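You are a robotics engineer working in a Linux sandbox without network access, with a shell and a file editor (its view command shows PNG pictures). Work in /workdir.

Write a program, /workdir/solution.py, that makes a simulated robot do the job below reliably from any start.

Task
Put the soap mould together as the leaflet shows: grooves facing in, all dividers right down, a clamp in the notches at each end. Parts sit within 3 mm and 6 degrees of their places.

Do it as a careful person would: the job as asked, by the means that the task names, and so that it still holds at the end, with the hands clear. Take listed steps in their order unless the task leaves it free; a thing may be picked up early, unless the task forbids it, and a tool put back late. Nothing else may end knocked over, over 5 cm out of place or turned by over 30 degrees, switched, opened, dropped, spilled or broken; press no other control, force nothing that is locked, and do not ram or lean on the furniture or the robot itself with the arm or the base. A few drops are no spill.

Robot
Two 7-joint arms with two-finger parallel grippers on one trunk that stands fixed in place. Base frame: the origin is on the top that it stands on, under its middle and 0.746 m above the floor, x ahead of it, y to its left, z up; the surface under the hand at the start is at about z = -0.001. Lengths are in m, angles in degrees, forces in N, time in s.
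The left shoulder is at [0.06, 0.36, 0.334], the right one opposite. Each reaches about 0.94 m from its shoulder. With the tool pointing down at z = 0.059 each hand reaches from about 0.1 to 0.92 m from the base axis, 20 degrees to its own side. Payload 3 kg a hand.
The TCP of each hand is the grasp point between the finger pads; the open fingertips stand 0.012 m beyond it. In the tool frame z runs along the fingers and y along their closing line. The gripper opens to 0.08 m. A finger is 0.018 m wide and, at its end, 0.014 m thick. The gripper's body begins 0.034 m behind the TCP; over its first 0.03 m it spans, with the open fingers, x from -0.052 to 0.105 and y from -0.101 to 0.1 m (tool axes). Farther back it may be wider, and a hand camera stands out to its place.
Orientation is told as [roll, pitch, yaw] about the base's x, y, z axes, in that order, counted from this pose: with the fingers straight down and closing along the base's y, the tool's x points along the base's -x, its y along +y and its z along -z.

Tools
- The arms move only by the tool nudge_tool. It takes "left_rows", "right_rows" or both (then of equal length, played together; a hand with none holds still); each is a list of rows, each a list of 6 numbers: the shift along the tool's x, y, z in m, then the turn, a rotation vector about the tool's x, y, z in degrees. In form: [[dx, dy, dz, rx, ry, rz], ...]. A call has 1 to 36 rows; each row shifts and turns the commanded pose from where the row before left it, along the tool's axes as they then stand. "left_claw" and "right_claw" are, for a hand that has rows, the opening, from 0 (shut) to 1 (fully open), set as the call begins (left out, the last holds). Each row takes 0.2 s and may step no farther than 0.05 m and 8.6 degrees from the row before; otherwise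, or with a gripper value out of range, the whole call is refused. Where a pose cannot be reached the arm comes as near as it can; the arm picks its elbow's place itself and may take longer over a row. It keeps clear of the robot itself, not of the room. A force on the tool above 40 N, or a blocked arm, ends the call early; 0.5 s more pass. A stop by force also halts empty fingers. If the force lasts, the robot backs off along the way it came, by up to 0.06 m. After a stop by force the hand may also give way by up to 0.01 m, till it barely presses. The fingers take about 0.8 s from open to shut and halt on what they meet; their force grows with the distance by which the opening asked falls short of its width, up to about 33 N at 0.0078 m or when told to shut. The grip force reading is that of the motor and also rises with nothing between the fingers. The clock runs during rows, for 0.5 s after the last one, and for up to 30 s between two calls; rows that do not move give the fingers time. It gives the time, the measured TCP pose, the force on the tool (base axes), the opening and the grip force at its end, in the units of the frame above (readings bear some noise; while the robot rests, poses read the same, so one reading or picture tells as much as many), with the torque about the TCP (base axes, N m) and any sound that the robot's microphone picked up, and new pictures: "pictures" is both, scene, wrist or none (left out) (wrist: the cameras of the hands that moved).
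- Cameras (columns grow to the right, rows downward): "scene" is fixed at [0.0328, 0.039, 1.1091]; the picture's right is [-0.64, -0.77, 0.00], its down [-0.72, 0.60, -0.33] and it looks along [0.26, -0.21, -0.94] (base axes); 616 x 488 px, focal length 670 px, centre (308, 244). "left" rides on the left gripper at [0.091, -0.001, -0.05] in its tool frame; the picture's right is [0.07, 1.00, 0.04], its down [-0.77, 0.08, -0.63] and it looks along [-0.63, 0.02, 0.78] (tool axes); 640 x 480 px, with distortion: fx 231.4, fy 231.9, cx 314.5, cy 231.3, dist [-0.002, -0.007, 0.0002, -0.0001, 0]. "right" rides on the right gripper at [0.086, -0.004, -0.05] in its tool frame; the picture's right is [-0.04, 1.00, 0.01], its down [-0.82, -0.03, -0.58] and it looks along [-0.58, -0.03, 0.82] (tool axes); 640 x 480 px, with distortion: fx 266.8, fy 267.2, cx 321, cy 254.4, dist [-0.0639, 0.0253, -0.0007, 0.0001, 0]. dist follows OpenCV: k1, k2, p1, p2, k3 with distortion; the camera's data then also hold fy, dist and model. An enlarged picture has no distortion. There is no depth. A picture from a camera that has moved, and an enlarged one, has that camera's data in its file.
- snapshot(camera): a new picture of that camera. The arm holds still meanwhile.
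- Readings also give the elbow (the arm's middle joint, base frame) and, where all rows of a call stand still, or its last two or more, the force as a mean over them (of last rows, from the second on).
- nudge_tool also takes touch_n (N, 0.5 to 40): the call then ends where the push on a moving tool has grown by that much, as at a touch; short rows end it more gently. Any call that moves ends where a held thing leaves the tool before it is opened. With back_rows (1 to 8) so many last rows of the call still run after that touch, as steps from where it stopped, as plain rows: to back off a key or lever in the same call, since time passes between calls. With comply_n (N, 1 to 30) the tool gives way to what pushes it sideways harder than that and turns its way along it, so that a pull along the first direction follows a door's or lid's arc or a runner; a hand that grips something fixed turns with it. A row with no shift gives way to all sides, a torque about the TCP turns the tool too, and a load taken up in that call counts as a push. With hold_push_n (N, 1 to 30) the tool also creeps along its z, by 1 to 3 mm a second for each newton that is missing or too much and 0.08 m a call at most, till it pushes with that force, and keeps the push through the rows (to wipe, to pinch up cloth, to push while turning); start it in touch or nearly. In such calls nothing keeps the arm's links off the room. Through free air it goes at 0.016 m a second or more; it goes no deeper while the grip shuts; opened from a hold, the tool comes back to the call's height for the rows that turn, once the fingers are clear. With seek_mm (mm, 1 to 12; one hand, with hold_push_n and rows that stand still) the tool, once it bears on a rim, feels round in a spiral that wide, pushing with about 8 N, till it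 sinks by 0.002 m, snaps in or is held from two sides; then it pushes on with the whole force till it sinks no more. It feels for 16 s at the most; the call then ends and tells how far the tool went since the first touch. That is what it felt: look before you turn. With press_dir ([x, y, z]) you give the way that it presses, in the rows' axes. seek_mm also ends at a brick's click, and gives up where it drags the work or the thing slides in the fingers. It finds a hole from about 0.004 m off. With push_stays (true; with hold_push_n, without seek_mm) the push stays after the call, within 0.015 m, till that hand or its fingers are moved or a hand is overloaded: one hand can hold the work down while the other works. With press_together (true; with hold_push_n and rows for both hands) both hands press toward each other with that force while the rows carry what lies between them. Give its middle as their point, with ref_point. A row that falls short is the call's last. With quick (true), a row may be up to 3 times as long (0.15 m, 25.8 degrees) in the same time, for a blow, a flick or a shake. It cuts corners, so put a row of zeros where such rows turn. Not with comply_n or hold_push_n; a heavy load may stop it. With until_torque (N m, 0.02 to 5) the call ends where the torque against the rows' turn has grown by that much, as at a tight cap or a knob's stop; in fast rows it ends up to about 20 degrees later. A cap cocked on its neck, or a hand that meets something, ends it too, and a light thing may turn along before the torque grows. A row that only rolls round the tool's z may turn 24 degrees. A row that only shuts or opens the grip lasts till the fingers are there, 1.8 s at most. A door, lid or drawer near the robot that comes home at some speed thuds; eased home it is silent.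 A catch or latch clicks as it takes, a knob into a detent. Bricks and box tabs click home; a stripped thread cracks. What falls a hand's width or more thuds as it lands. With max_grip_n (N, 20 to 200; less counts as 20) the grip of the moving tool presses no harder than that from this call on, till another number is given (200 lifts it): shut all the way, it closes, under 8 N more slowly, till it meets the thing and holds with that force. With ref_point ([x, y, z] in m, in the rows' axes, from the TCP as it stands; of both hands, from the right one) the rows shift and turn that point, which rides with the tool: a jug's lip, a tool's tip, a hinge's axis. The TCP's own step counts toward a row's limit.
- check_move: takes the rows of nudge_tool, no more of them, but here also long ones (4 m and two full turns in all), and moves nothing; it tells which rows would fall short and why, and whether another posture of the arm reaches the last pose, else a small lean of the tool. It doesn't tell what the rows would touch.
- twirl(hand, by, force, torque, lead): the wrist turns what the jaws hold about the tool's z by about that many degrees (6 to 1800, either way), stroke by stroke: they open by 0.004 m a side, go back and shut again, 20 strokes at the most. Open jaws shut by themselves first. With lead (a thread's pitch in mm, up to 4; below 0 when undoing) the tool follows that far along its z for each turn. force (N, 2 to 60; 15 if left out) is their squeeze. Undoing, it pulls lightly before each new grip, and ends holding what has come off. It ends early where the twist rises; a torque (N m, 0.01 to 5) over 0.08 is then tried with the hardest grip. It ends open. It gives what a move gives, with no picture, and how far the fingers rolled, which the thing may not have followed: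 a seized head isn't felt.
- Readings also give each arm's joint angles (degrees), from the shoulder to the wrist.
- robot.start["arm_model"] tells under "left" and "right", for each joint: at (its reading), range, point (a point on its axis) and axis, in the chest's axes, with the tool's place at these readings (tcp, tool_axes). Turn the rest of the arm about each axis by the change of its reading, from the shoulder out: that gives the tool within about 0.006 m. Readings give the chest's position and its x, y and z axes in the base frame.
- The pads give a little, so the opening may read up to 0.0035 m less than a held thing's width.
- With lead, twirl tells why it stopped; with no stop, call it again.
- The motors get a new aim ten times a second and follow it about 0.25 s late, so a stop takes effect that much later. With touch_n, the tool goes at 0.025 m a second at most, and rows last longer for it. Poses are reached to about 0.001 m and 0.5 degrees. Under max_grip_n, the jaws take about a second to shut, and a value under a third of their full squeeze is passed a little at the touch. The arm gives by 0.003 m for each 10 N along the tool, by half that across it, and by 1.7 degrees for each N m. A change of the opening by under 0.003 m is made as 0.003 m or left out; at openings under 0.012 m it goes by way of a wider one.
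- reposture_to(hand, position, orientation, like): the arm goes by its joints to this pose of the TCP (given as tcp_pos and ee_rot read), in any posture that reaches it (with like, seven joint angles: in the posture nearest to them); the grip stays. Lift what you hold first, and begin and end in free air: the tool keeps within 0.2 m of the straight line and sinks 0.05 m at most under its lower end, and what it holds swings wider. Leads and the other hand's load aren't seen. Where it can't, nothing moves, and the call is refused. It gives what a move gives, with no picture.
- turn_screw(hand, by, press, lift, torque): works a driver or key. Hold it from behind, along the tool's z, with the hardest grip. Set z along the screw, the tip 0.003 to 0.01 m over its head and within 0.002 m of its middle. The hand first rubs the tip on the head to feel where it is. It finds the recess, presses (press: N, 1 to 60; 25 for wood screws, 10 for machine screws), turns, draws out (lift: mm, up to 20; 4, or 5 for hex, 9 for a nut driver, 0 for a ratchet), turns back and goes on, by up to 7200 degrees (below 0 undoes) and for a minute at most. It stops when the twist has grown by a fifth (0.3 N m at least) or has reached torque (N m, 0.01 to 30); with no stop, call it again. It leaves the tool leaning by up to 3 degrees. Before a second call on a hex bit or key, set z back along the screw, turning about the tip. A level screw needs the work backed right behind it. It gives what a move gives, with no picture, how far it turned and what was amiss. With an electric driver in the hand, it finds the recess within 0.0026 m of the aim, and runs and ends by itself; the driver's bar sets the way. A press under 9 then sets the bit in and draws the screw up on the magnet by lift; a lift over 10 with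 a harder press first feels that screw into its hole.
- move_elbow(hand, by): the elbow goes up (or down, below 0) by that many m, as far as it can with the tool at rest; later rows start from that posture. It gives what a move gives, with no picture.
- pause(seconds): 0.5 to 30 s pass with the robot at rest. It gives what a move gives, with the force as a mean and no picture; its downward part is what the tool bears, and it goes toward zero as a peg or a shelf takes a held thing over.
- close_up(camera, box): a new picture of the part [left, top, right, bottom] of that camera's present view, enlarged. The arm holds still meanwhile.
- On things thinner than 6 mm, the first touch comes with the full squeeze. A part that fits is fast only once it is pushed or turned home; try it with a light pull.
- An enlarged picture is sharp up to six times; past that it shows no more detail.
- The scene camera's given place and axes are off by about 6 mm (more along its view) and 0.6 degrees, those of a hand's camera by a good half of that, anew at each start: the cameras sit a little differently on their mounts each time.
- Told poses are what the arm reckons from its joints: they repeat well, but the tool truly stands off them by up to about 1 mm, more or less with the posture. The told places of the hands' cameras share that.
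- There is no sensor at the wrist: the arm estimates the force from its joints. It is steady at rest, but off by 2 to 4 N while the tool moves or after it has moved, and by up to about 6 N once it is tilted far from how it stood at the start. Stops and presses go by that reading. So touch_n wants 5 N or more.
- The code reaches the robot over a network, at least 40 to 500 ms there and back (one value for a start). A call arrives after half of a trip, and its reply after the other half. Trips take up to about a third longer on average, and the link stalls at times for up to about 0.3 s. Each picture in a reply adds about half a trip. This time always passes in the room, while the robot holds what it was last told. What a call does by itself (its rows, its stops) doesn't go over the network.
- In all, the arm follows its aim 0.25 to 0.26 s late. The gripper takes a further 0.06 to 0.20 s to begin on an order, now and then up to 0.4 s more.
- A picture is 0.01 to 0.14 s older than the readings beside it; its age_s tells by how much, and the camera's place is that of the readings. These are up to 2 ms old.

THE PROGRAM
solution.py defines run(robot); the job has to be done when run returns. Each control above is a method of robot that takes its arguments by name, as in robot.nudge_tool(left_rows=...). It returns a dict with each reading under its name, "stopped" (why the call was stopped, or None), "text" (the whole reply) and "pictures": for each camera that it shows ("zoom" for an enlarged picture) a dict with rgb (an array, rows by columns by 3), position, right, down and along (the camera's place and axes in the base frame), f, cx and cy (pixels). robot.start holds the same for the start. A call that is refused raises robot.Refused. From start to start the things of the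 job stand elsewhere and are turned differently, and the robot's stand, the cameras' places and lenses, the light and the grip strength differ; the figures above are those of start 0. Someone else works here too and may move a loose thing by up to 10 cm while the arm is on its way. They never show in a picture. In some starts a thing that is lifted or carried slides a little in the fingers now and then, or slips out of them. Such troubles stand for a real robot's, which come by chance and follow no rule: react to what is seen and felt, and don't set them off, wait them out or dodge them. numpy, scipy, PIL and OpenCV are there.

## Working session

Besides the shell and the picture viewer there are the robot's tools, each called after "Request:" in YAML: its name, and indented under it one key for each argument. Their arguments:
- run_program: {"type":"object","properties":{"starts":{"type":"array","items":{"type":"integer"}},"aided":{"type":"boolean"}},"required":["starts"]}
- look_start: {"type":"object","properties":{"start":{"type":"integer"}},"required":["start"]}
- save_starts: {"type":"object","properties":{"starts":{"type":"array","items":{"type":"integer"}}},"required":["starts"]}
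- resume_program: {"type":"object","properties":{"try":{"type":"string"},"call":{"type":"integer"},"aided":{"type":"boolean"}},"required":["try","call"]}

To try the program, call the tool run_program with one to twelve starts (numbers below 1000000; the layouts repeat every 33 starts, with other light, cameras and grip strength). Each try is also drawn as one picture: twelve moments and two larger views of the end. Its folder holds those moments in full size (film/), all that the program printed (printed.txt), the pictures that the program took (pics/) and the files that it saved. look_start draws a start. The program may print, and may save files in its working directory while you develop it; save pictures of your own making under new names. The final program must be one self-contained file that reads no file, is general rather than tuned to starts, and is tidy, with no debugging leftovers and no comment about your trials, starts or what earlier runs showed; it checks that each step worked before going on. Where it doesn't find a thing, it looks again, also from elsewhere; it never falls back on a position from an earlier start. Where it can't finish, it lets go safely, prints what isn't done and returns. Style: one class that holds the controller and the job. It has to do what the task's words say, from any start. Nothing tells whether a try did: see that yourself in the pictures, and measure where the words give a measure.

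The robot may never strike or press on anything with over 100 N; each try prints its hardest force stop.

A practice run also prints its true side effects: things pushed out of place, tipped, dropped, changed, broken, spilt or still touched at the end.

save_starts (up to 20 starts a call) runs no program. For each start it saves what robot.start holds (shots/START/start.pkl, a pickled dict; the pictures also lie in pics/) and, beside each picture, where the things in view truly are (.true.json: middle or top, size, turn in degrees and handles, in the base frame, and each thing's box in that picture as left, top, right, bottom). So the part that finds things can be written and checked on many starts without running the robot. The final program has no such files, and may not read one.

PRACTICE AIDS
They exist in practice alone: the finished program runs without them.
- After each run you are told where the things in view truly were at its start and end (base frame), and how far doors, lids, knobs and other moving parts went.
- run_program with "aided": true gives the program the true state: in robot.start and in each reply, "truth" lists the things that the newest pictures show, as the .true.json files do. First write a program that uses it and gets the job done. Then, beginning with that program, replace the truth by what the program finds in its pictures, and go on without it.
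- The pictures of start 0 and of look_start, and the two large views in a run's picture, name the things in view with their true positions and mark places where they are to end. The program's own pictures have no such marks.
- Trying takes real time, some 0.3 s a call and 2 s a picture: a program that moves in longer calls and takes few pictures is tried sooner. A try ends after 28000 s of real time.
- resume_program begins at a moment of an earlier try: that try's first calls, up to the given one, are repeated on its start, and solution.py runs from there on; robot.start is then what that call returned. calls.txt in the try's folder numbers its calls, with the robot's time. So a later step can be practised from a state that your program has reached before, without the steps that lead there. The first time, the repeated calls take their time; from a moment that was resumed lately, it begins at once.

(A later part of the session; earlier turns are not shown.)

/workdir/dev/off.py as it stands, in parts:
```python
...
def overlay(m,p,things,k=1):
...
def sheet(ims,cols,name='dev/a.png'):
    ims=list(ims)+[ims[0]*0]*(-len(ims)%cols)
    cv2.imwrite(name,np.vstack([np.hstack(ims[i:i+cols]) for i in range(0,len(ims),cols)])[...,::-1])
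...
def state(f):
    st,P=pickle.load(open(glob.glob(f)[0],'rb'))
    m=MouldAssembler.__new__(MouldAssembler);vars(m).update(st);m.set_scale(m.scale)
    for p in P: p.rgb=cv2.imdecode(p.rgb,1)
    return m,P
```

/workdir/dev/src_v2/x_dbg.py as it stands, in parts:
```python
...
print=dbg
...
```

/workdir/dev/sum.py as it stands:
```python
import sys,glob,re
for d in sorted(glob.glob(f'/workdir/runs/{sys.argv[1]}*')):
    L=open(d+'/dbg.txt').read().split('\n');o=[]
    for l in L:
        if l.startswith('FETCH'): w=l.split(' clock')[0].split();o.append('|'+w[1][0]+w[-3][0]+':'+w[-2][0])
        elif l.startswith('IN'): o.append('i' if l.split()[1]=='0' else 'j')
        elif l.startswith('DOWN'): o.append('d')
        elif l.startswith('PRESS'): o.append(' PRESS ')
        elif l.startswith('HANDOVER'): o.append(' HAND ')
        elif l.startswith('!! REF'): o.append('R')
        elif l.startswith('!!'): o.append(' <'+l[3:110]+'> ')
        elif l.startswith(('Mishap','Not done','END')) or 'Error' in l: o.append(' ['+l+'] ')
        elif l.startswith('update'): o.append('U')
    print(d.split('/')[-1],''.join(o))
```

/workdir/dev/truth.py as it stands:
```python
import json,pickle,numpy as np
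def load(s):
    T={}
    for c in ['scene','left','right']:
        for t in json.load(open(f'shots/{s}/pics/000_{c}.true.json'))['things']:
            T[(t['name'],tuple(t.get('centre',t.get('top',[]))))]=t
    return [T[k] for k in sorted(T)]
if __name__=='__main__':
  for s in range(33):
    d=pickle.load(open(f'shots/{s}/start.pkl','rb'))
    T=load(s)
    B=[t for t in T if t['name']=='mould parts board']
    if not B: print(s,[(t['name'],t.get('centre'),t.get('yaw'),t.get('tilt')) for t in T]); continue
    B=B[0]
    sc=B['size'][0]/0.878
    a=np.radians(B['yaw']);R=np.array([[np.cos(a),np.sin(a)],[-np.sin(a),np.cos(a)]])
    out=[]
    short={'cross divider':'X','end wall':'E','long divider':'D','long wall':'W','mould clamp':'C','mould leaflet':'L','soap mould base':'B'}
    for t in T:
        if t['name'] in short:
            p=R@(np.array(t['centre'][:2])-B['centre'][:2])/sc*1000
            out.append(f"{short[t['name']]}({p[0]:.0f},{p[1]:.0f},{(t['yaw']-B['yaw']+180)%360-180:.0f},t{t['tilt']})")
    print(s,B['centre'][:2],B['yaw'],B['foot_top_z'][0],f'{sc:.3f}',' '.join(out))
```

Request:
run_program:
  starts: [45,55,63,60,39,61]
  aided: true

```text
start 45: the program ran to its end; ended at 901 s after 695 calls; force stops 0; side effects: none; picture: runs/023_start45/film.png
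truly, at the start (base frame, m): soap mould base middle [0.301, 0.094, 0.013], turned -91.0 degrees; long wall middle [0.336, 0.378, 0.027], turned 96.0 degrees; end wall middle [0.287, -0.078, 0.023], turned -1.0 degrees; mould clamp middle [0.308, -0.252, 0.016], turned 97.0 degrees; long wall middle [0.28, 0.382, 0.027], turned -91.0 degrees; end wall middle [0.286, -0.115, 0.023], turned -2.0 degrees; mould clamp middle [0.239, -0.345, 0.006], turned -131.0 degrees; long divider middle [0.376, 0.371, 0.028], turned -91.0 degrees; cross divider middle [0.286, -0.15, 0.028], turned -1.0 degrees; cross divider middle [0.301, -0.177, 0.027], turned -4.0 degrees; cross divider middle [0.284, -0.217, 0.028], turned -1.0 degrees; mould leaflet middle [0.551, 0.087, 0.126], turned -91.0 degrees; carboy pump middle [0.952, 0.014, 0.255], slid to -0.0 (shut 0.0, open 0.03)
truly, at the end (base frame, m): soap mould base middle [0.3, 0.099, 0.013], turned -91.0 degrees; long wall middle [0.238, 0.101, 0.038], turned -91.0 degrees; end wall middle [0.299, 0.009, 0.042], turned -2.0 degrees; mould clamp middle [0.298, -0.01, 0.054], turned -91.0 degrees; long wall middle [0.363, 0.098, 0.038], turned 89.0 degrees; end wall middle [0.303, 0.19, 0.042], turned 178.0 degrees; mould clamp middle [0.303, 0.21, 0.054], turned -92.0 degrees; long divider middle [0.301, 0.099, 0.046], turned 89.0 degrees; cross divider middle [0.301, 0.099, 0.046], turned -1.0 degrees; cross divider middle [0.302, 0.143, 0.046], turned 178.0 degrees; cross divider middle [0.3, 0.056, 0.046], turned 179.0 degrees
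truly, parts that move: carboy pump slides from 0 (shut) to 30 (open) mm: -0 at the start, -0 to -0 on the way, -0 at the end; emergency lamp crank turns from 0 (shut) to 360 (open) degrees: 0 at the start, 0 to 0 on the way, 0 at the end

start 55: the program ran to its end; ended at 1232 s after 803 calls; force stops 0; side effects: none; picture: runs/023_start55/film.png
truly, at the start (base frame, m): soap mould base middle [0.273, 0.054, 0.011], turned 4.0 degrees; long wall middle [0.345, 0.322, 0.027], turned -102.0 degrees; end wall middle [0.275, -0.142, 0.023], turned -4.0 degrees; mould clamp middle [0.264, -0.348, 0.016], turned 102.0 degrees; long wall middle [0.289, 0.335, 0.027], turned -94.0 degrees; end wall middle [0.272, -0.181, 0.023], turned 176.0 degrees; mould clamp middle [0.28, -0.404, 0.011], turned 105.0 degrees; long divider middle [0.388, 0.318, 0.028], turned -94.0 degrees; cross divider middle [0.269, -0.217, 0.028], turned -4.0 degrees; cross divider middle [0.267, -0.251, 0.028], turned -4.0 degrees; cross divider middle [0.264, -0.286, 0.028], turned -4.0 degrees; mould leaflet middle [0.553, -0.013, 0.125], turned -94.0 degrees; carboy pump middle [0.938, -0.082, 0.254], slid to -0.0 (shut 0.0, open 0.03); mould parts board middle [0.316, 0.033, 0.003], turned -94.0 degrees
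truly, at the end (base frame, m): soap mould base middle [0.271, 0.044, 0.011], turned 4.0 degrees; long wall middle [0.265, 0.109, 0.037], turned -175.0 degrees; end wall middle [0.364, 0.052, 0.042], turned 94.0 degrees; mould clamp middle [0.157, 0.035, 0.052], turned -176.0 degrees; long wall middle [0.275, -0.021, 0.037], turned 4.0 degrees; end wall middle [0.176, 0.037, 0.04], turned -86.0 degrees; mould clamp middle [0.383, 0.053, 0.055], turned 4.0 degrees; long divider middle [0.27, 0.044, 0.046], turned -176.0 degrees; cross divider middle [0.315, 0.048, 0.046], turned 94.0 degrees; cross divider middle [0.225, 0.041, 0.045], turned -86.0 degrees; cross divider middle [0.27, 0.044, 0.046], turned -86.0 degrees
truly, parts that move: carboy pump slides from 0 (shut) to 30 (open) mm: -0 at the start, -0 to -0 on the way, -0 at the end; emergency lamp crank turns from 0 (shut) to 360 (open) degrees: 0 at the start, 0 to 0 on the way, 0 at the end

start 63: the program ran to its end; ended at 967 s after 656 calls; force stops 0; side effects: none; picture: runs/023_start63/film.png
truly, at the start (base frame, m): soap mould base middle [0.305, 0.041, 0.011], turned -83.0 degrees; long wall middle [0.287, 0.35, 0.026], turned 104.0 degrees; end wall middle [0.3, -0.124, 0.022], turned 6.0 degrees; mould clamp middle [0.322, -0.321, 0.015], turned 85.0 degrees; long wall middle [0.231, 0.341, 0.026], turned -84.0 degrees; end wall middle [0.304, -0.162, 0.022], turned -174.0 degrees; mould clamp middle [0.339, -0.419, 0.01], turned -168.0 degrees; long divider middle [0.327, 0.332, 0.026], turned -79.0 degrees; cross divider middle [0.307, -0.197, 0.026], turned 6.0 degrees; cross divider middle [0.311, -0.231, 0.026], turned 6.0 degrees; cross divider middle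 [0.314, -0.265, 0.026], turned 6.0 degrees; mould leaflet middle [0.54, 0.078, 0.124], turned -84.0 degrees; mould parts board middle [0.309, 0.053, 0.002], turned -84.0 degrees; lantern button middle [0.889, -0.508, 0.155], slid to -0.0 (shut 0.0, open 0.005); carboy pump middle [0.927, 0.083, 0.253], slid to -0.0 (shut 0.0, open 0.03); rechargeable lantern middle [0.928, -0.473, 0.22], turned -48.0 degrees
truly, at the end (base frame, m): soap mould base middle [0.304, 0.048, 0.011], turned -83.0 degrees; long wall middle [0.367, 0.056, 0.037], turned 97.0 degrees; end wall middle [0.315, -0.044, 0.041], turned 7.0 degrees; mould clamp middle [0.317, -0.063, 0.053], turned -83.0 degrees; long wall middle [0.24, 0.04, 0.037], turned -83.0 degrees; end wall middle [0.293, 0.14, 0.041], turned -173.0 degrees; mould clamp middle [0.291, 0.16, 0.053], turned -83.0 degrees; long divider middle [0.304, 0.048, 0.045], turned -83.0 degrees; cross divider middle [0.304, 0.048, 0.045], turned -173.0 degrees; cross divider middle [0.31, 0.004, 0.045], turned 7.0 degrees; cross divider middle [0.299, 0.093, 0.045], turned 7.0 degrees
truly, parts that move: lantern button slides from 0 (shut) to 5 (open) mm: -0 at the start, -0 to -0 on the way, -0 at the end; carboy pump slides from 0 (shut) to 30 (open) mm: -0 at the start, -0 to -0 on the way, -0 at the end; emergency lamp crank turns from 0 (shut) to 360 (open) degrees: 0 at the start, 0 to 0 on the way, 0 at the end

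start 60: the program ran to its end; ended at 712 s after 585 calls; force stops 0; side effects: none; picture: runs/023_start60/film.png
truly, at the start (base frame, m): soap mould base middle [0.321, 0.177, 0.019], turned -100.0 degrees; long wall middle [0.39, 0.47, 0.033], turned 80.0 degrees; end wall middle [0.282, 0.002, 0.029], turned -10.0 degrees; mould clamp middle [0.238, -0.169, 0.022], turned -97.0 degrees; long wall middle [0.362, 0.47, 0.033], turned -101.0 degrees; end wall middle [0.275, -0.037, 0.029], turned 170.0 degrees; mould clamp middle [0.26, -0.274, 0.017], turned -60.0 degrees; long divider middle [0.441, 0.452, 0.034], turned -100.0 degrees; cross divider middle [0.269, -0.072, 0.034], turned -10.0 degrees; cross divider middle [0.264, -0.107, 0.034], turned -10.0 degrees; cross divider middle [0.258, -0.141, 0.034], turned -10.0 degrees; mould leaflet middle [0.571, 0.114, 0.131], turned -100.0 degrees; carboy pump middle [0.952, -0.014, 0.26], slid to -0.0 (shut 0.0, open 0.03); mould parts board middle [0.34, 0.174, 0.009], turned -100.0 degrees
truly, at the end (base frame, m): soap mould base middle [0.321, 0.177, 0.019], turned -100.0 degrees; long wall middle [0.257, 0.188, 0.045], turned -100.0 degrees; end wall middle [0.305, 0.084, 0.049], turned -10.0 degrees; mould clamp middle [0.303, 0.064, 0.061], turned -100.0 degrees; long wall middle [0.386, 0.166, 0.045], turned 81.0 degrees; end wall middle [0.337, 0.27, 0.049], turned 170.0 degrees; mould clamp middle [0.34, 0.289, 0.061], turned -100.0 degrees; long divider middle [0.321, 0.177, 0.054], turned 81.0 degrees; cross divider middle [0.329, 0.222, 0.054], turned -10.0 degrees; cross divider middle [0.321, 0.177, 0.054], turned 170.0 degrees; cross divider middle [0.314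, 0.132, 0.054], turned 170.0 degrees; emergency lamp crank middle [0.736, -0.684, 0.186], turned to 0.0 degrees (shut 0.0, open 360.0)
truly, parts that move: carboy pump slides from 0 (shut) to 30 (open) mm: -0 at the start, -0 to -0 on the way, -0 at the end; lantern button slides from 0 (shut) to 5 (open) mm: -0 at the start, -0 to -0 on the way, -0 at the end; emergency lamp crank turns from 0 (shut) to 360 (open) degrees: 0 at the start, 0 to 0 on the way, 0 at the end

start 39: the program ran to its end; ended at 1442 s after 719 calls; force stops 0; side effects: none; picture: runs/023_start39/film.png
truly, at the start (base frame, m): soap mould base middle [0.263, 0.112, 0.017], turned 171.0 degrees; long wall middle [0.279, 0.384, 0.033], turned 93.0 degrees; end wall middle [0.273, -0.106, 0.029], turned 3.0 degrees; mould clamp middle [0.273, -0.294, 0.022], turned -76.0 degrees; long wall middle [0.23, 0.382, 0.033], turned -87.0 degrees; end wall middle [0.275, -0.146, 0.029], turned -177.0 degrees; mould clamp middle [0.246, -0.368, 0.016], turned 138.0 degrees; long divider middle [0.336, 0.377, 0.034], turned -87.0 degrees; cross divider middle [0.277, -0.183, 0.034], turned 3.0 degrees; cross divider middle [0.279, -0.218, 0.034], turned 3.0 degrees; cross divider middle [0.301, -0.247, 0.033], turned 1.0 degrees; mould leaflet middle [0.526, 0.089, 0.13], turned -87.0 degrees; carboy pump middle [0.921, 0.074, 0.259], slid to -0.0 (shut 0.0, open 0.03); lantern button middle [0.842, -0.47, 0.161], slid to -0.0 (shut 0.0, open 0.005); rechargeable lantern middle [0.887, -0.498, 0.225], turned -122.0 degrees; mould parts board middle [0.294, 0.078, 0.008], turned -87.0 degrees
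truly, at the end (base frame, m): soap mould base middle [0.263, 0.112, 0.017], turned 171.0 degrees; long wall middle [0.252, 0.046, 0.043], turned -9.0 degrees; end wall middle [0.358, 0.097, 0.048], turned 81.0 degrees; mould clamp middle [0.273, -0.294, 0.022], turned -76.0 degrees; long wall middle [0.273, 0.178, 0.044], turned 171.0 degrees; mould clamp middle [0.246, -0.368, 0.016], turned 138.0 degrees; long divider middle [0.263, 0.112, 0.052], turned -9.0 degrees; cross divider middle [0.309, 0.105, 0.053], turned 81.0 degrees; cross divider middle [0.263, 0.112, 0.052], turned -99.0 degrees; cross divider middle [0.301, -0.249, 0.023], turned 3.0 degrees
truly, parts that move: carboy pump slides from 0 (shut) to 30 (open) mm: -0 at the start, -0 to -0 on the way, -0 at the end; lantern button slides from 0 (shut) to 5 (open) mm: -0 at the start, -0 to -0 on the way, -0 at the end; emergency lamp crank turns from 0 (shut) to 360 (open) degrees: 0 at the start, 0 to 0 on the way, 0 at the end

start 61: the program ran to its end; ended at 687 s after 572 calls; force stops 0; side effects: none; picture: runs/023_start61/film.png
truly, at the start (base frame, m): soap mould base middle [0.275, 0.023, 0.013], turned -151.0 degrees; long wall middle [0.291, 0.326, 0.027], turned 94.0 degrees; end wall middle [0.292, -0.152, 0.023], turned 4.0 degrees; mould clamp middle [0.322, -0.335, 0.017], turned 86.0 degrees; long wall middle [0.242, 0.323, 0.027], turned -86.0 degrees; end wall middle [0.294, -0.191, 0.023], turned -176.0 degrees; mould clamp middle [0.266, -0.43, 0.011], turned -161.0 degrees; long divider middle [0.346, 0.32, 0.028], turned -86.0 degrees; cross divider middle [0.296, -0.226, 0.028], turned 4.0 degrees; cross divider middle [0.298, -0.261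, 0.028], turned 4.0 degrees; cross divider middle [0.291, -0.302, 0.028], turned -4.0 degrees; mould leaflet middle [0.541, 0.042, 0.125], turned -86.0 degrees; mould parts board middle [0.309, 0.028, 0.004], turned -86.0 degrees; lantern button middle [0.881, -0.441, 0.159], slid to -0.0 (shut 0.0, open 0.005)
truly, at the end (base frame, m): soap mould base middle [0.276, 0.022, 0.013], turned -151.0 degrees; long wall middle [0.244, 0.079, 0.039], turned -151.0 degrees; end wall middle [0.357, 0.068, 0.043], turned 119.0 degrees; mould clamp middle [0.375, 0.077, 0.055], turned -151.0 degrees; long wall middle [0.306, -0.035, 0.039], turned 29.0 degrees; end wall middle [0.193, -0.022, 0.043], turned -61.0 degrees; mould clamp middle [0.175, -0.032, 0.055], turned 29.0 degrees; long divider middle [0.275, 0.022, 0.047], turned 29.0 degrees; cross divider middle [0.315, 0.045, 0.047], turned 119.0 degrees; cross divider middle [0.275, 0.023, 0.047], turned -61.0 degrees; cross divider middle [0.236, 0.001, 0.047], turned -61.0 degrees
truly, parts that move: lantern button slides from 0 (shut) to 5 (open) mm: -0 at the start, -0 to -0 on the way, -0 at the end; carboy pump slides from 0 (shut) to 30 (open) mm: -0 at the start, -0 to -0 on the way, -0 at the end
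```

```bash
cd /workdir && python dev/sum.py 023 | cut -c1-1500
```

```text
023_start39 |lw:rid|lw:lid|ew:lid|ew:r <220 nudge_tool stopped in row 6 (right hand): the held thing left the tool; the commanded pose is now the m>  [Mishap: the end wall has slipped out of the fingers] UU|ew:rid|ld:rid|cd:lijd|cd:lijd|cd:l [Mishap: the cross divider is not where it was] UU|cd:l [Mishap: the fingers missed the cross divider] UU|cd:l [Mishap: the fingers missed the cross divider] RUU|cd:l [Mishap: the fingers missed the cross divider] RUU|cd:l [Mishap: the fingers missed the cross divider] RUU|cd:l [Mishap: the fingers missed the cross divider] R <670 nudge_tool None | ["right hand out of reach, approached as far as the arm can: row 12 (row 12: the arm > R <673 nudge_tool None | ["right hand out of reach, approached as far as the arm can: row 6 (row 6: the arm wo> RURU|cd:l [Mishap: the fingers missed the cross divider]  [END real 1504 cpu 113 call 719 BAD [[1.0, 1.0], [0.0, 1.0], [1.0, 1.0], [1.0, 1.0], [1.0, 1.0], [47.0, 1.0], [1.0, 1.0], [0.0, 1.0], [444.0, 67.0], [403.0, 67.0]] [444.2  66.9]] 
023_start45 |lw:rUid|lw:rid|ew:lid|ew:rid|ld:r [Mishap: the long divider is not where it was] RUU|ld:lid|cd:l [Mishap: the cross divider is not where it was] UU|cd:lRijd|cd:lijd [Mishap: no hand can take a cross divider] RUU|cd:l HAND ijd|cc:lij|cc:rijU [END real 1227 cpu 87 call 695 OK [1.7 0.7]] 
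023_start55 |lw:rUid|lw:l [Mishap: the long wall is not where it was] UUU|lw:rid|ew:lid|ew:rid|ld:lid|cd:l <411 nudge_tool stopped in row 5 (left hand): the held thing left the tool; the commanded pose is now the me>  [Mishap: the cross divider has slipped out of the fingers] UU|cd:lijd|cd:lijd|cd:l HAND ijd|cc:r [Mishap: the right arm finds no way] Uij|cc:rR <686 nudge_tool None | ["right hand out of reach, approached as far as the arm can: row 18 (row 18: the arm > R <689 nudge_tool None | ["right hand out of reach, approached as far as the arm can: row 6 (row 6: the arm wo>  <691 nudge_tool None | ["right hand out of reach, approached as far as the arm can: row 1 (row 1: the arm wo>  <692 nudge_tool None | ["right hand out of reach, approached as far as the arm can: row 1 (row 1: the arm wo>  [Mishap: the fingers missed the clamp] UU|cc:lRRijU [END real 1582 cpu 128 call 803 OK [1.5 1. ]] 
023_start60 |lw:l [Mishap: the fingers missed the long wall] RUU|lw:rid|lw:lidd|ew:rid|ew:rid|ld:lid|cd:rijd|cd:lijd|cd:rijd|cc:lij|cc:lijU [END real 1018 cpu 75 call 585 OK [1.5 0.6]] 
023_start61 |lw:rid|lw:rid|ew:lid|ew:lid|ld:ridd|cd:lijd|cd:lijd|cd:lUijd|cc:lij|cc:rijU [END real 1032 cpu 81 call 572 OK [1.9 0.4]] 
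023_start63 |lw:rUidU|lw:rRid|ew:lid|ew:ridd|ld:rid|cd:lijd|cd:lijd|cd:lijd|cc:l [Mishap: the clamp is not where it was] RUU|cc:lij|cc:rijU [END real 1288 cpu 95 call 656 OK [1.1 0. ]] 
```

```bash
cd /workdir && awk '/cross divider is not where/{f=1} f' <(cat runs/023_start39/dbg.txt) | grep -v -E '^ +(real|left|right) |REFUSED|choose' | head -24 | cut -c1-200; grep -B2 'cross divider is not where' runs/023_start39/dbg.txt | cut -c1-200; cat > dev/v.py <<'E'
# python dev/v.py cols run:n[:i,j] ...
exec(open('dev/off.py').read())
ims=[]
for a in sys.argv[2:]:
    r,n,*k=a.split(':');m,P=state(f'runs/{r}/d{int(n):03d}_*')
    for i in (map(int,k[0].split(',')) if k and k[0] else range(len(P))): ims.append(overlay(m,P[i],[] if len(k)>1 else [t for t in m.things if t.kind!='leaflet']))
sheet(ims,int(sys.argv[1]))
E
```

```text
Mishap: the cross divider is not where it was
update 52 6 base:60/32 long w:90/6 cross :26/309 clamp:75/228 clamp:71/240
found cross divider 0.32 0.39 58.0 err[173.9 114.0 -10.2 | -113.4 -123.8 6.7]
found cross divider 0.82 0.82 315.5 err[-0.5 0.2 -0.0 | 55.2 0.0 -0.2]
update 53 6 base:63/469 long w:78/488 long w:79/475 end wa:87/150 long d:77/288 cross :89/151 cross :88/163 clamp:57/4 end wa:85/160 cross :71/20
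FETCH cross divider left 17.9 clock 893.7 real 1131 cpu 90 call 478
grasp 54 left cross divider 0.86 55.0 [-0.1 0.3 -1.0 | 0.4 0.0 -0.0] grip [53.3 10.5 -0.0 | -0.0 127.3 127.3]
  width 0.0574 0.0515 0.1 [-0.1 -0.0 -12.7 | -0.2 0.0 0.0] [-3.2, 0.3, 1.6]
Mishap: the fingers missed the cross divider
update 55 6 base:56/105 long w:71/22 end wa:98/0 clamp:81/245 clamp:82/230 cross :85/298
update 56 6 base:67/490 long w:77/500 long w:78/499 end wa:90/150 long d:78/297 cross :90/147 cross :86/167 clamp:89/6 end wa:83/156 cross :80/29
FETCH cross divider left 23.9 clock 988.4 real 1197 cpu 95 call 520
grasp 57 left cross divider 0.87 54.5 [0.0 0.1 -0.4 | -1.2 0.1 -0.1] grip [-21.3 11.5 -0.0 | -89.8 -7.9 7.9]
  width 0.0574 0.0515 0.1 [0.5 -1.1 -12.8 | 0.2 0.1 -0.2] [-3.7, 0.5, 2.6]
Mishap: the fingers missed the cross divider
update 58 6 base:64/41 long w:85/5 clamp:79/248 clamp:75/233 cross :85/308
update 59 6 base:61/531 long w:75/482 long w:76/494 end wa:92/149 long d:81/289 cross :88/152 cross :90/166 end wa:76/160 cross :79/18
FETCH cross divider left 33.6 clock 1089.1 real 1267 cpu 99 call 565
grasp 60 left cross divider 0.85 55.0 [-0.2 0.4 -0.1 | -0.3 -0.2 0.1] grip [42.7 10.5 -0.0 | -0.0 127.3 127.3]
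  width 0.0576 0.0515 0.2 [0.5 0.7 -12.0 | -0.2 0.1 0.1] [-2.9, 1.3, 1.4]
Mishap: the fingers missed the cross divider
update 61 6 base:48/80 long w:89/52 long w:94/2 end wa:91/7 clamp:76/253 clamp:71/232 cross :85/302
update 62 6 base:63/505 long w:77/462 long w:76/526 end wa:82/152 long d:77/302 cross :95/151 cross :88/159 clamp:74/2 end wa:82/161 cross :80/28
FETCH cross divider left 36.2 clock 1185.0 real 1333 cpu 104 call 608
FETCH cross divider left 6.7 clock 784.0 real 1055 cpu 81 call 434
grasp 51 left cross divider 0.09 48.5 [0.0 0.0 0.0 | -0.0 -0.0 -0.0] grip [-19.8 0.0 20.4 | 0.0 20.0 0.0]
Mishap: the cross divider is not where it was
```

```bash
cd /workdir && python dev/v.py 3 023_start39:52:0,1,2,3,5: 023_start39:54:0: 
```

```text
(no output)
```

View /workdir/dev/a.png

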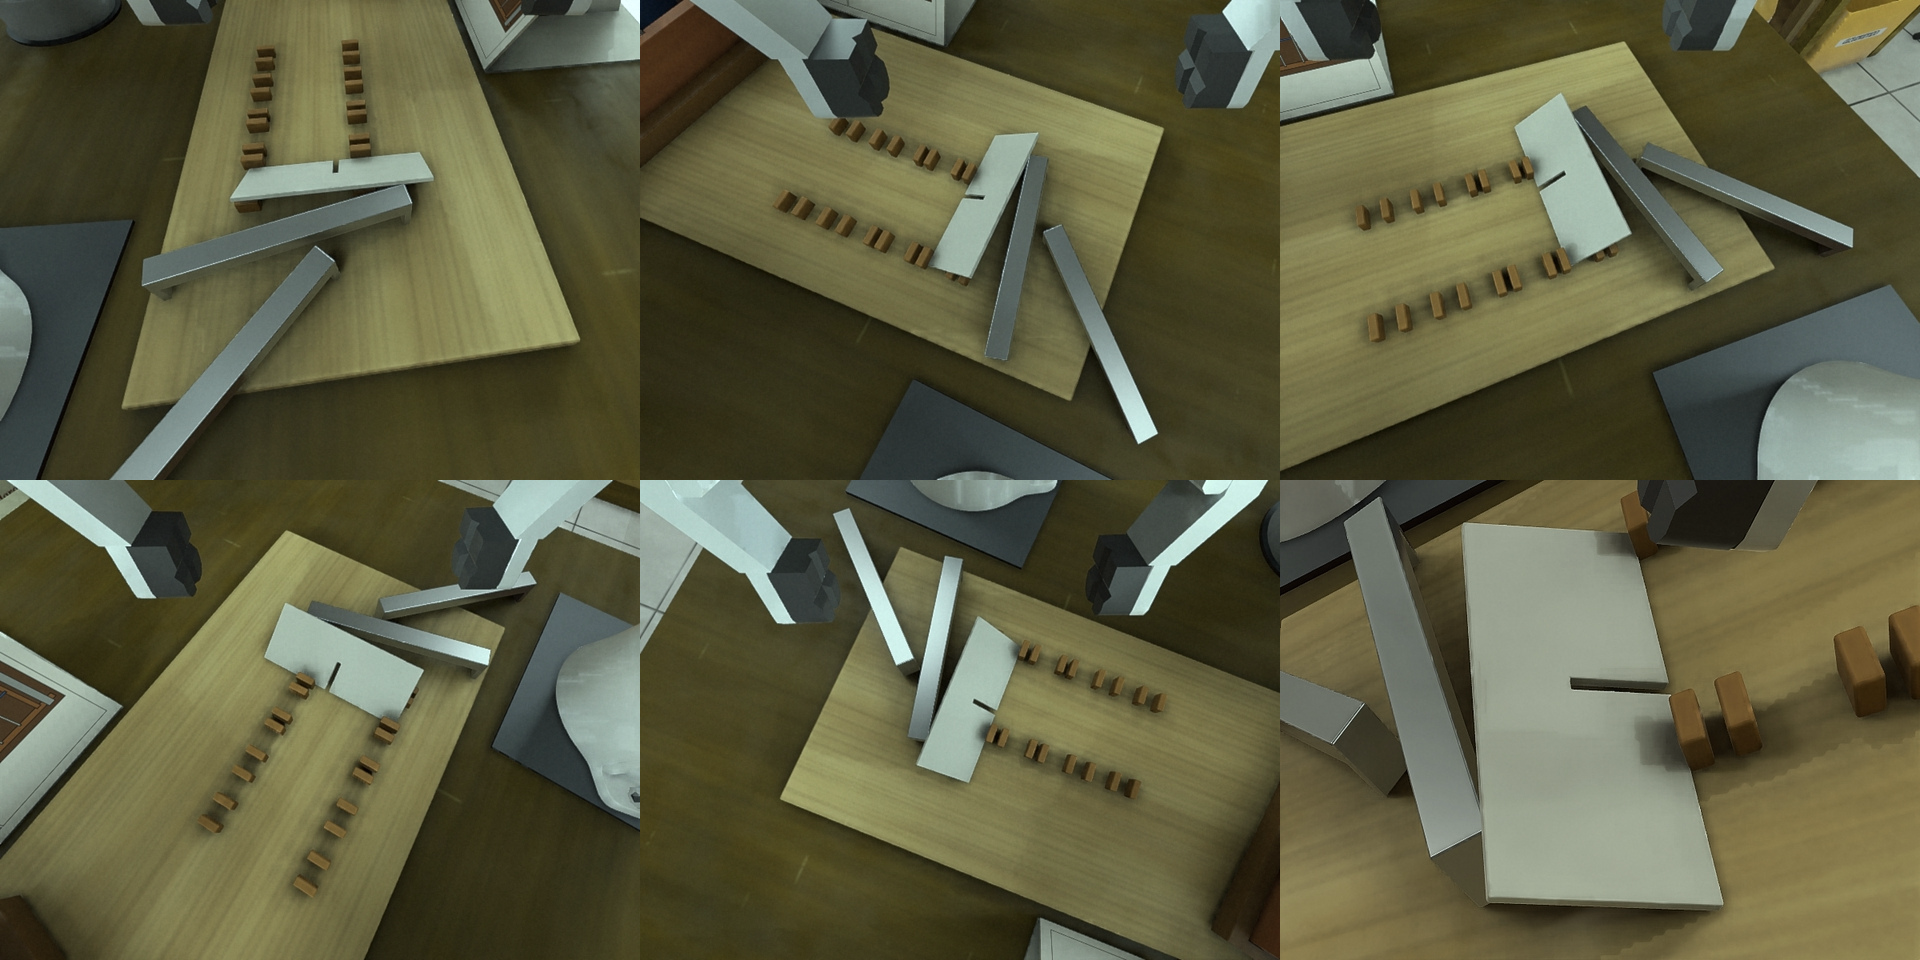

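```bash
cd /workdir && cat > dev/hist.py <<'E'
# python dev/hist.py run name : truth history of the things with this name, off the base
import sys,glob,pickle,numpy as np
seen=set()
for f in sorted(glob.glob(f'runs/{sys.argv[1]}/d*.pkl')):
    st,P=pickle.load(open(f,'rb'))
    for L in st['truth']:
        for t in L:
            if t['name']==sys.argv[2] and t['centre'][2]<0.04:
                k=(tuple(np.round(np.array(t['centre'])*250)),t['tilt'])
                if k not in seen: seen.add(k);print(f.split('/')[-1][:-4],st['reading']['clock'],t['centre'],t['yaw'],t['tilt'])
E
python dev/hist.py 023_start39 'cross divider'; echo; python dev/hist.py 023_start45 'cross divider'; echo; python dev/hist.py 023_start45 'long divider'; echo; python dev/hist.py 023_start55 'long wall' | head -8;echo; python dev/hist.py 023_start63 'mould clamp'; grep -h -B3 -E 'Mishap: (the fingers|the right arm|no hand|the long divider|the clamp|the long wall)' runs/023_start{45,55,60,63}/dbg.txt | grep -v -E '^ +(real|left|right) |REFUSED|choose' | cut -c1-170
```

```text
d001_survey 144.4 [0.277, -0.183, 0.034] 3.0 4
d001_survey 144.4 [0.279, -0.218, 0.034] 3.0 4
d001_survey 144.4 [0.301, -0.247, 0.033] 1.0 11
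d006_m 211.5 [0.301, -0.247, 0.033] 1.0 12
d012_m 304.0 [0.301, -0.247, 0.033] 1.0 13
d017_m 373.6 [0.301, -0.247, 0.033] 1.0 14
d021_update 442.0 [0.301, -0.248, 0.033] 1.0 16
d024_m 528.6 [0.301, -0.249, 0.023] 3.0 56
d046_m 757.1 [0.301, -0.249, 0.023] 3.0 55

d001_survey 106.5 [0.286, -0.15, 0.028] -1.0 4
d001_survey 106.5 [0.301, -0.177, 0.027] -4.0 8
d001_survey 106.5 [0.284, -0.217, 0.028] -1.0 4
d003_update 168.1 [0.286, -0.143, 0.028] -1.0 7
d003_update 168.1 [0.301, -0.178, 0.016] -1.0 90
d003_update 168.1 [0.284, -0.21, 0.028] -1.0 7
d013_m 245.7 [0.284, -0.21, 0.027] -1.0 8
d019_m 289.4 [0.286, -0.143, 0.027] -1.0 8
d023_m 326.2 [0.286, -0.143, 0.027] -1.0 9
d026_m 337.0 [0.284, -0.21, 0.027] -1.0 9

d001_survey 106.5 [0.376, 0.371, 0.028] -91.0 4
d003_update 168.1 [0.379, 0.376, 0.027] -91.0 9

d001_survey 125.0 [0.345, 0.322, 0.027] -102.0 0
d001_survey 125.0 [0.289, 0.335, 0.027] -94.0 0
d003_update 205.4 [0.286, 0.325, 0.027] -94.0 0
d008_m 239.5 [0.266, 0.109, 0.037] -176.0 1
d018_m 457.5 [0.275, -0.021, 0.037] 4.0 1

d001_survey 124.2 [0.322, -0.321, 0.015] 85.0 0
d001_survey 124.2 [0.339, -0.419, 0.01] -168.0 4
d003_update 196.9 [0.321, -0.314, 0.015] 85.0 0
d003_update 196.9 [0.339, -0.413, 0.01] -168.0 4
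d053_m 688.5 [0.382, -0.289, 0.015] 85.0 0
SEAT True [[-0.2, 0.9, -0.2], [-0.2, -0.0, -0.0]]
FETCH long divider right 2.3 clock 342.1 real 492 cpu 45 call 268
grasp 28 right long divider 0.38 73.5 [-0.5 0.4 0.1 | 0.2 -0.0 0.1] grip [44.6 0.0 17.2 | 0.0 0.0 180.0]
Mishap: the long divider is not where it was
--
DOWN 0.0 [[0.4, 0.2, -0.1], [0.4, 0.0, -0.1]]
   m 55 87 92 86 91 86 88 83 91 inhand [0.1 -0.0 0.0 | -0.1 0.0 -0.1] miss [0.0 -0.0 -0.0 | -0.0 0.0 0.0] F [] 
SEAT True [[0.8, -0.8, -0.0], [0.8, -0.8, -0.1]]
Mishap: no hand can take a cross divider
--
SEAT True [[0.0, -0.2, -0.4], [0.0, 0.3, -0.6]]
FETCH long wall left 5.9 clock 246.2 real 317 cpu 36 call 149
grasp 10 left long wall 0.2 107.5 [0.0 -0.0 0.0 | 0.0 0.0 -0.0] grip [-24.1 0.0 18.1 | 0.0 -10.0 0.0]
Mishap: the long wall is not where it was
--
grasp 66 right clamp 0.76 42.0 [1.7 -0.6 -0.6 | 0.3 -0.5 -0.0] grip [-40.5 0.0 19.8 | 0.0 -32.0 0.0]
  width 0.0149 0.0154 26.0 [-0.3 0.2 -0.3 | -0.2 -0.1 0.2] [2.2, -0.1, 0.9]
  pull 0.9 [ 2.2  0.8 -2.9]
Mishap: the right arm finds no way
--
!! 691 nudge_tool None | ["right hand out of reach, approached as far as the arm can: row 1 (row 1: the arm would meet the robot's body; short by 0.019 m and 0.0 degrees)
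!! 692 nudge_tool None | ["right hand out of reach, approached as far as the arm can: row 1 (row 1: the arm would meet the robot's body; short by 0.005 m and 0.0 degrees)
  width 0.0267 0.0154 0.1 [-17.5 -2.2 -104.5 | -0.9 0.4 0.1] [1.9, 0.3, 1.2]
Mishap: the fingers missed the clamp
--
FETCH long wall left 17.5 clock 100.0 real 111 cpu 28 call 72
grasp 2 left long wall 0.88 82.0 [-0.0 0.2 -0.2 | -0.4 0.0 -0.0] grip [0.0 0.0 24.2 | 0.0 0.0 180.0]
  width 0.0143 0.0116 0.1 [-0.1 0.0 -12.4 | -0.0 -0.1 0.1] [-0.1, -0.3, 0.8]
Mishap: the fingers missed the long wall
--
SEAT True [[0.0, -0.2, 0.3], [0.0, 0.1, 0.2]]
FETCH clamp left 2.6 clock 719.1 real 1038 cpu 79 call 502
grasp 60 left clamp 0.02 42.0 [0.0 -0.0 0.0 | 0.0 0.0 -0.0] grip [39.8 0.0 17.9 | 0.0 0.0 180.0]
Mishap: the clamp is not where it was
```

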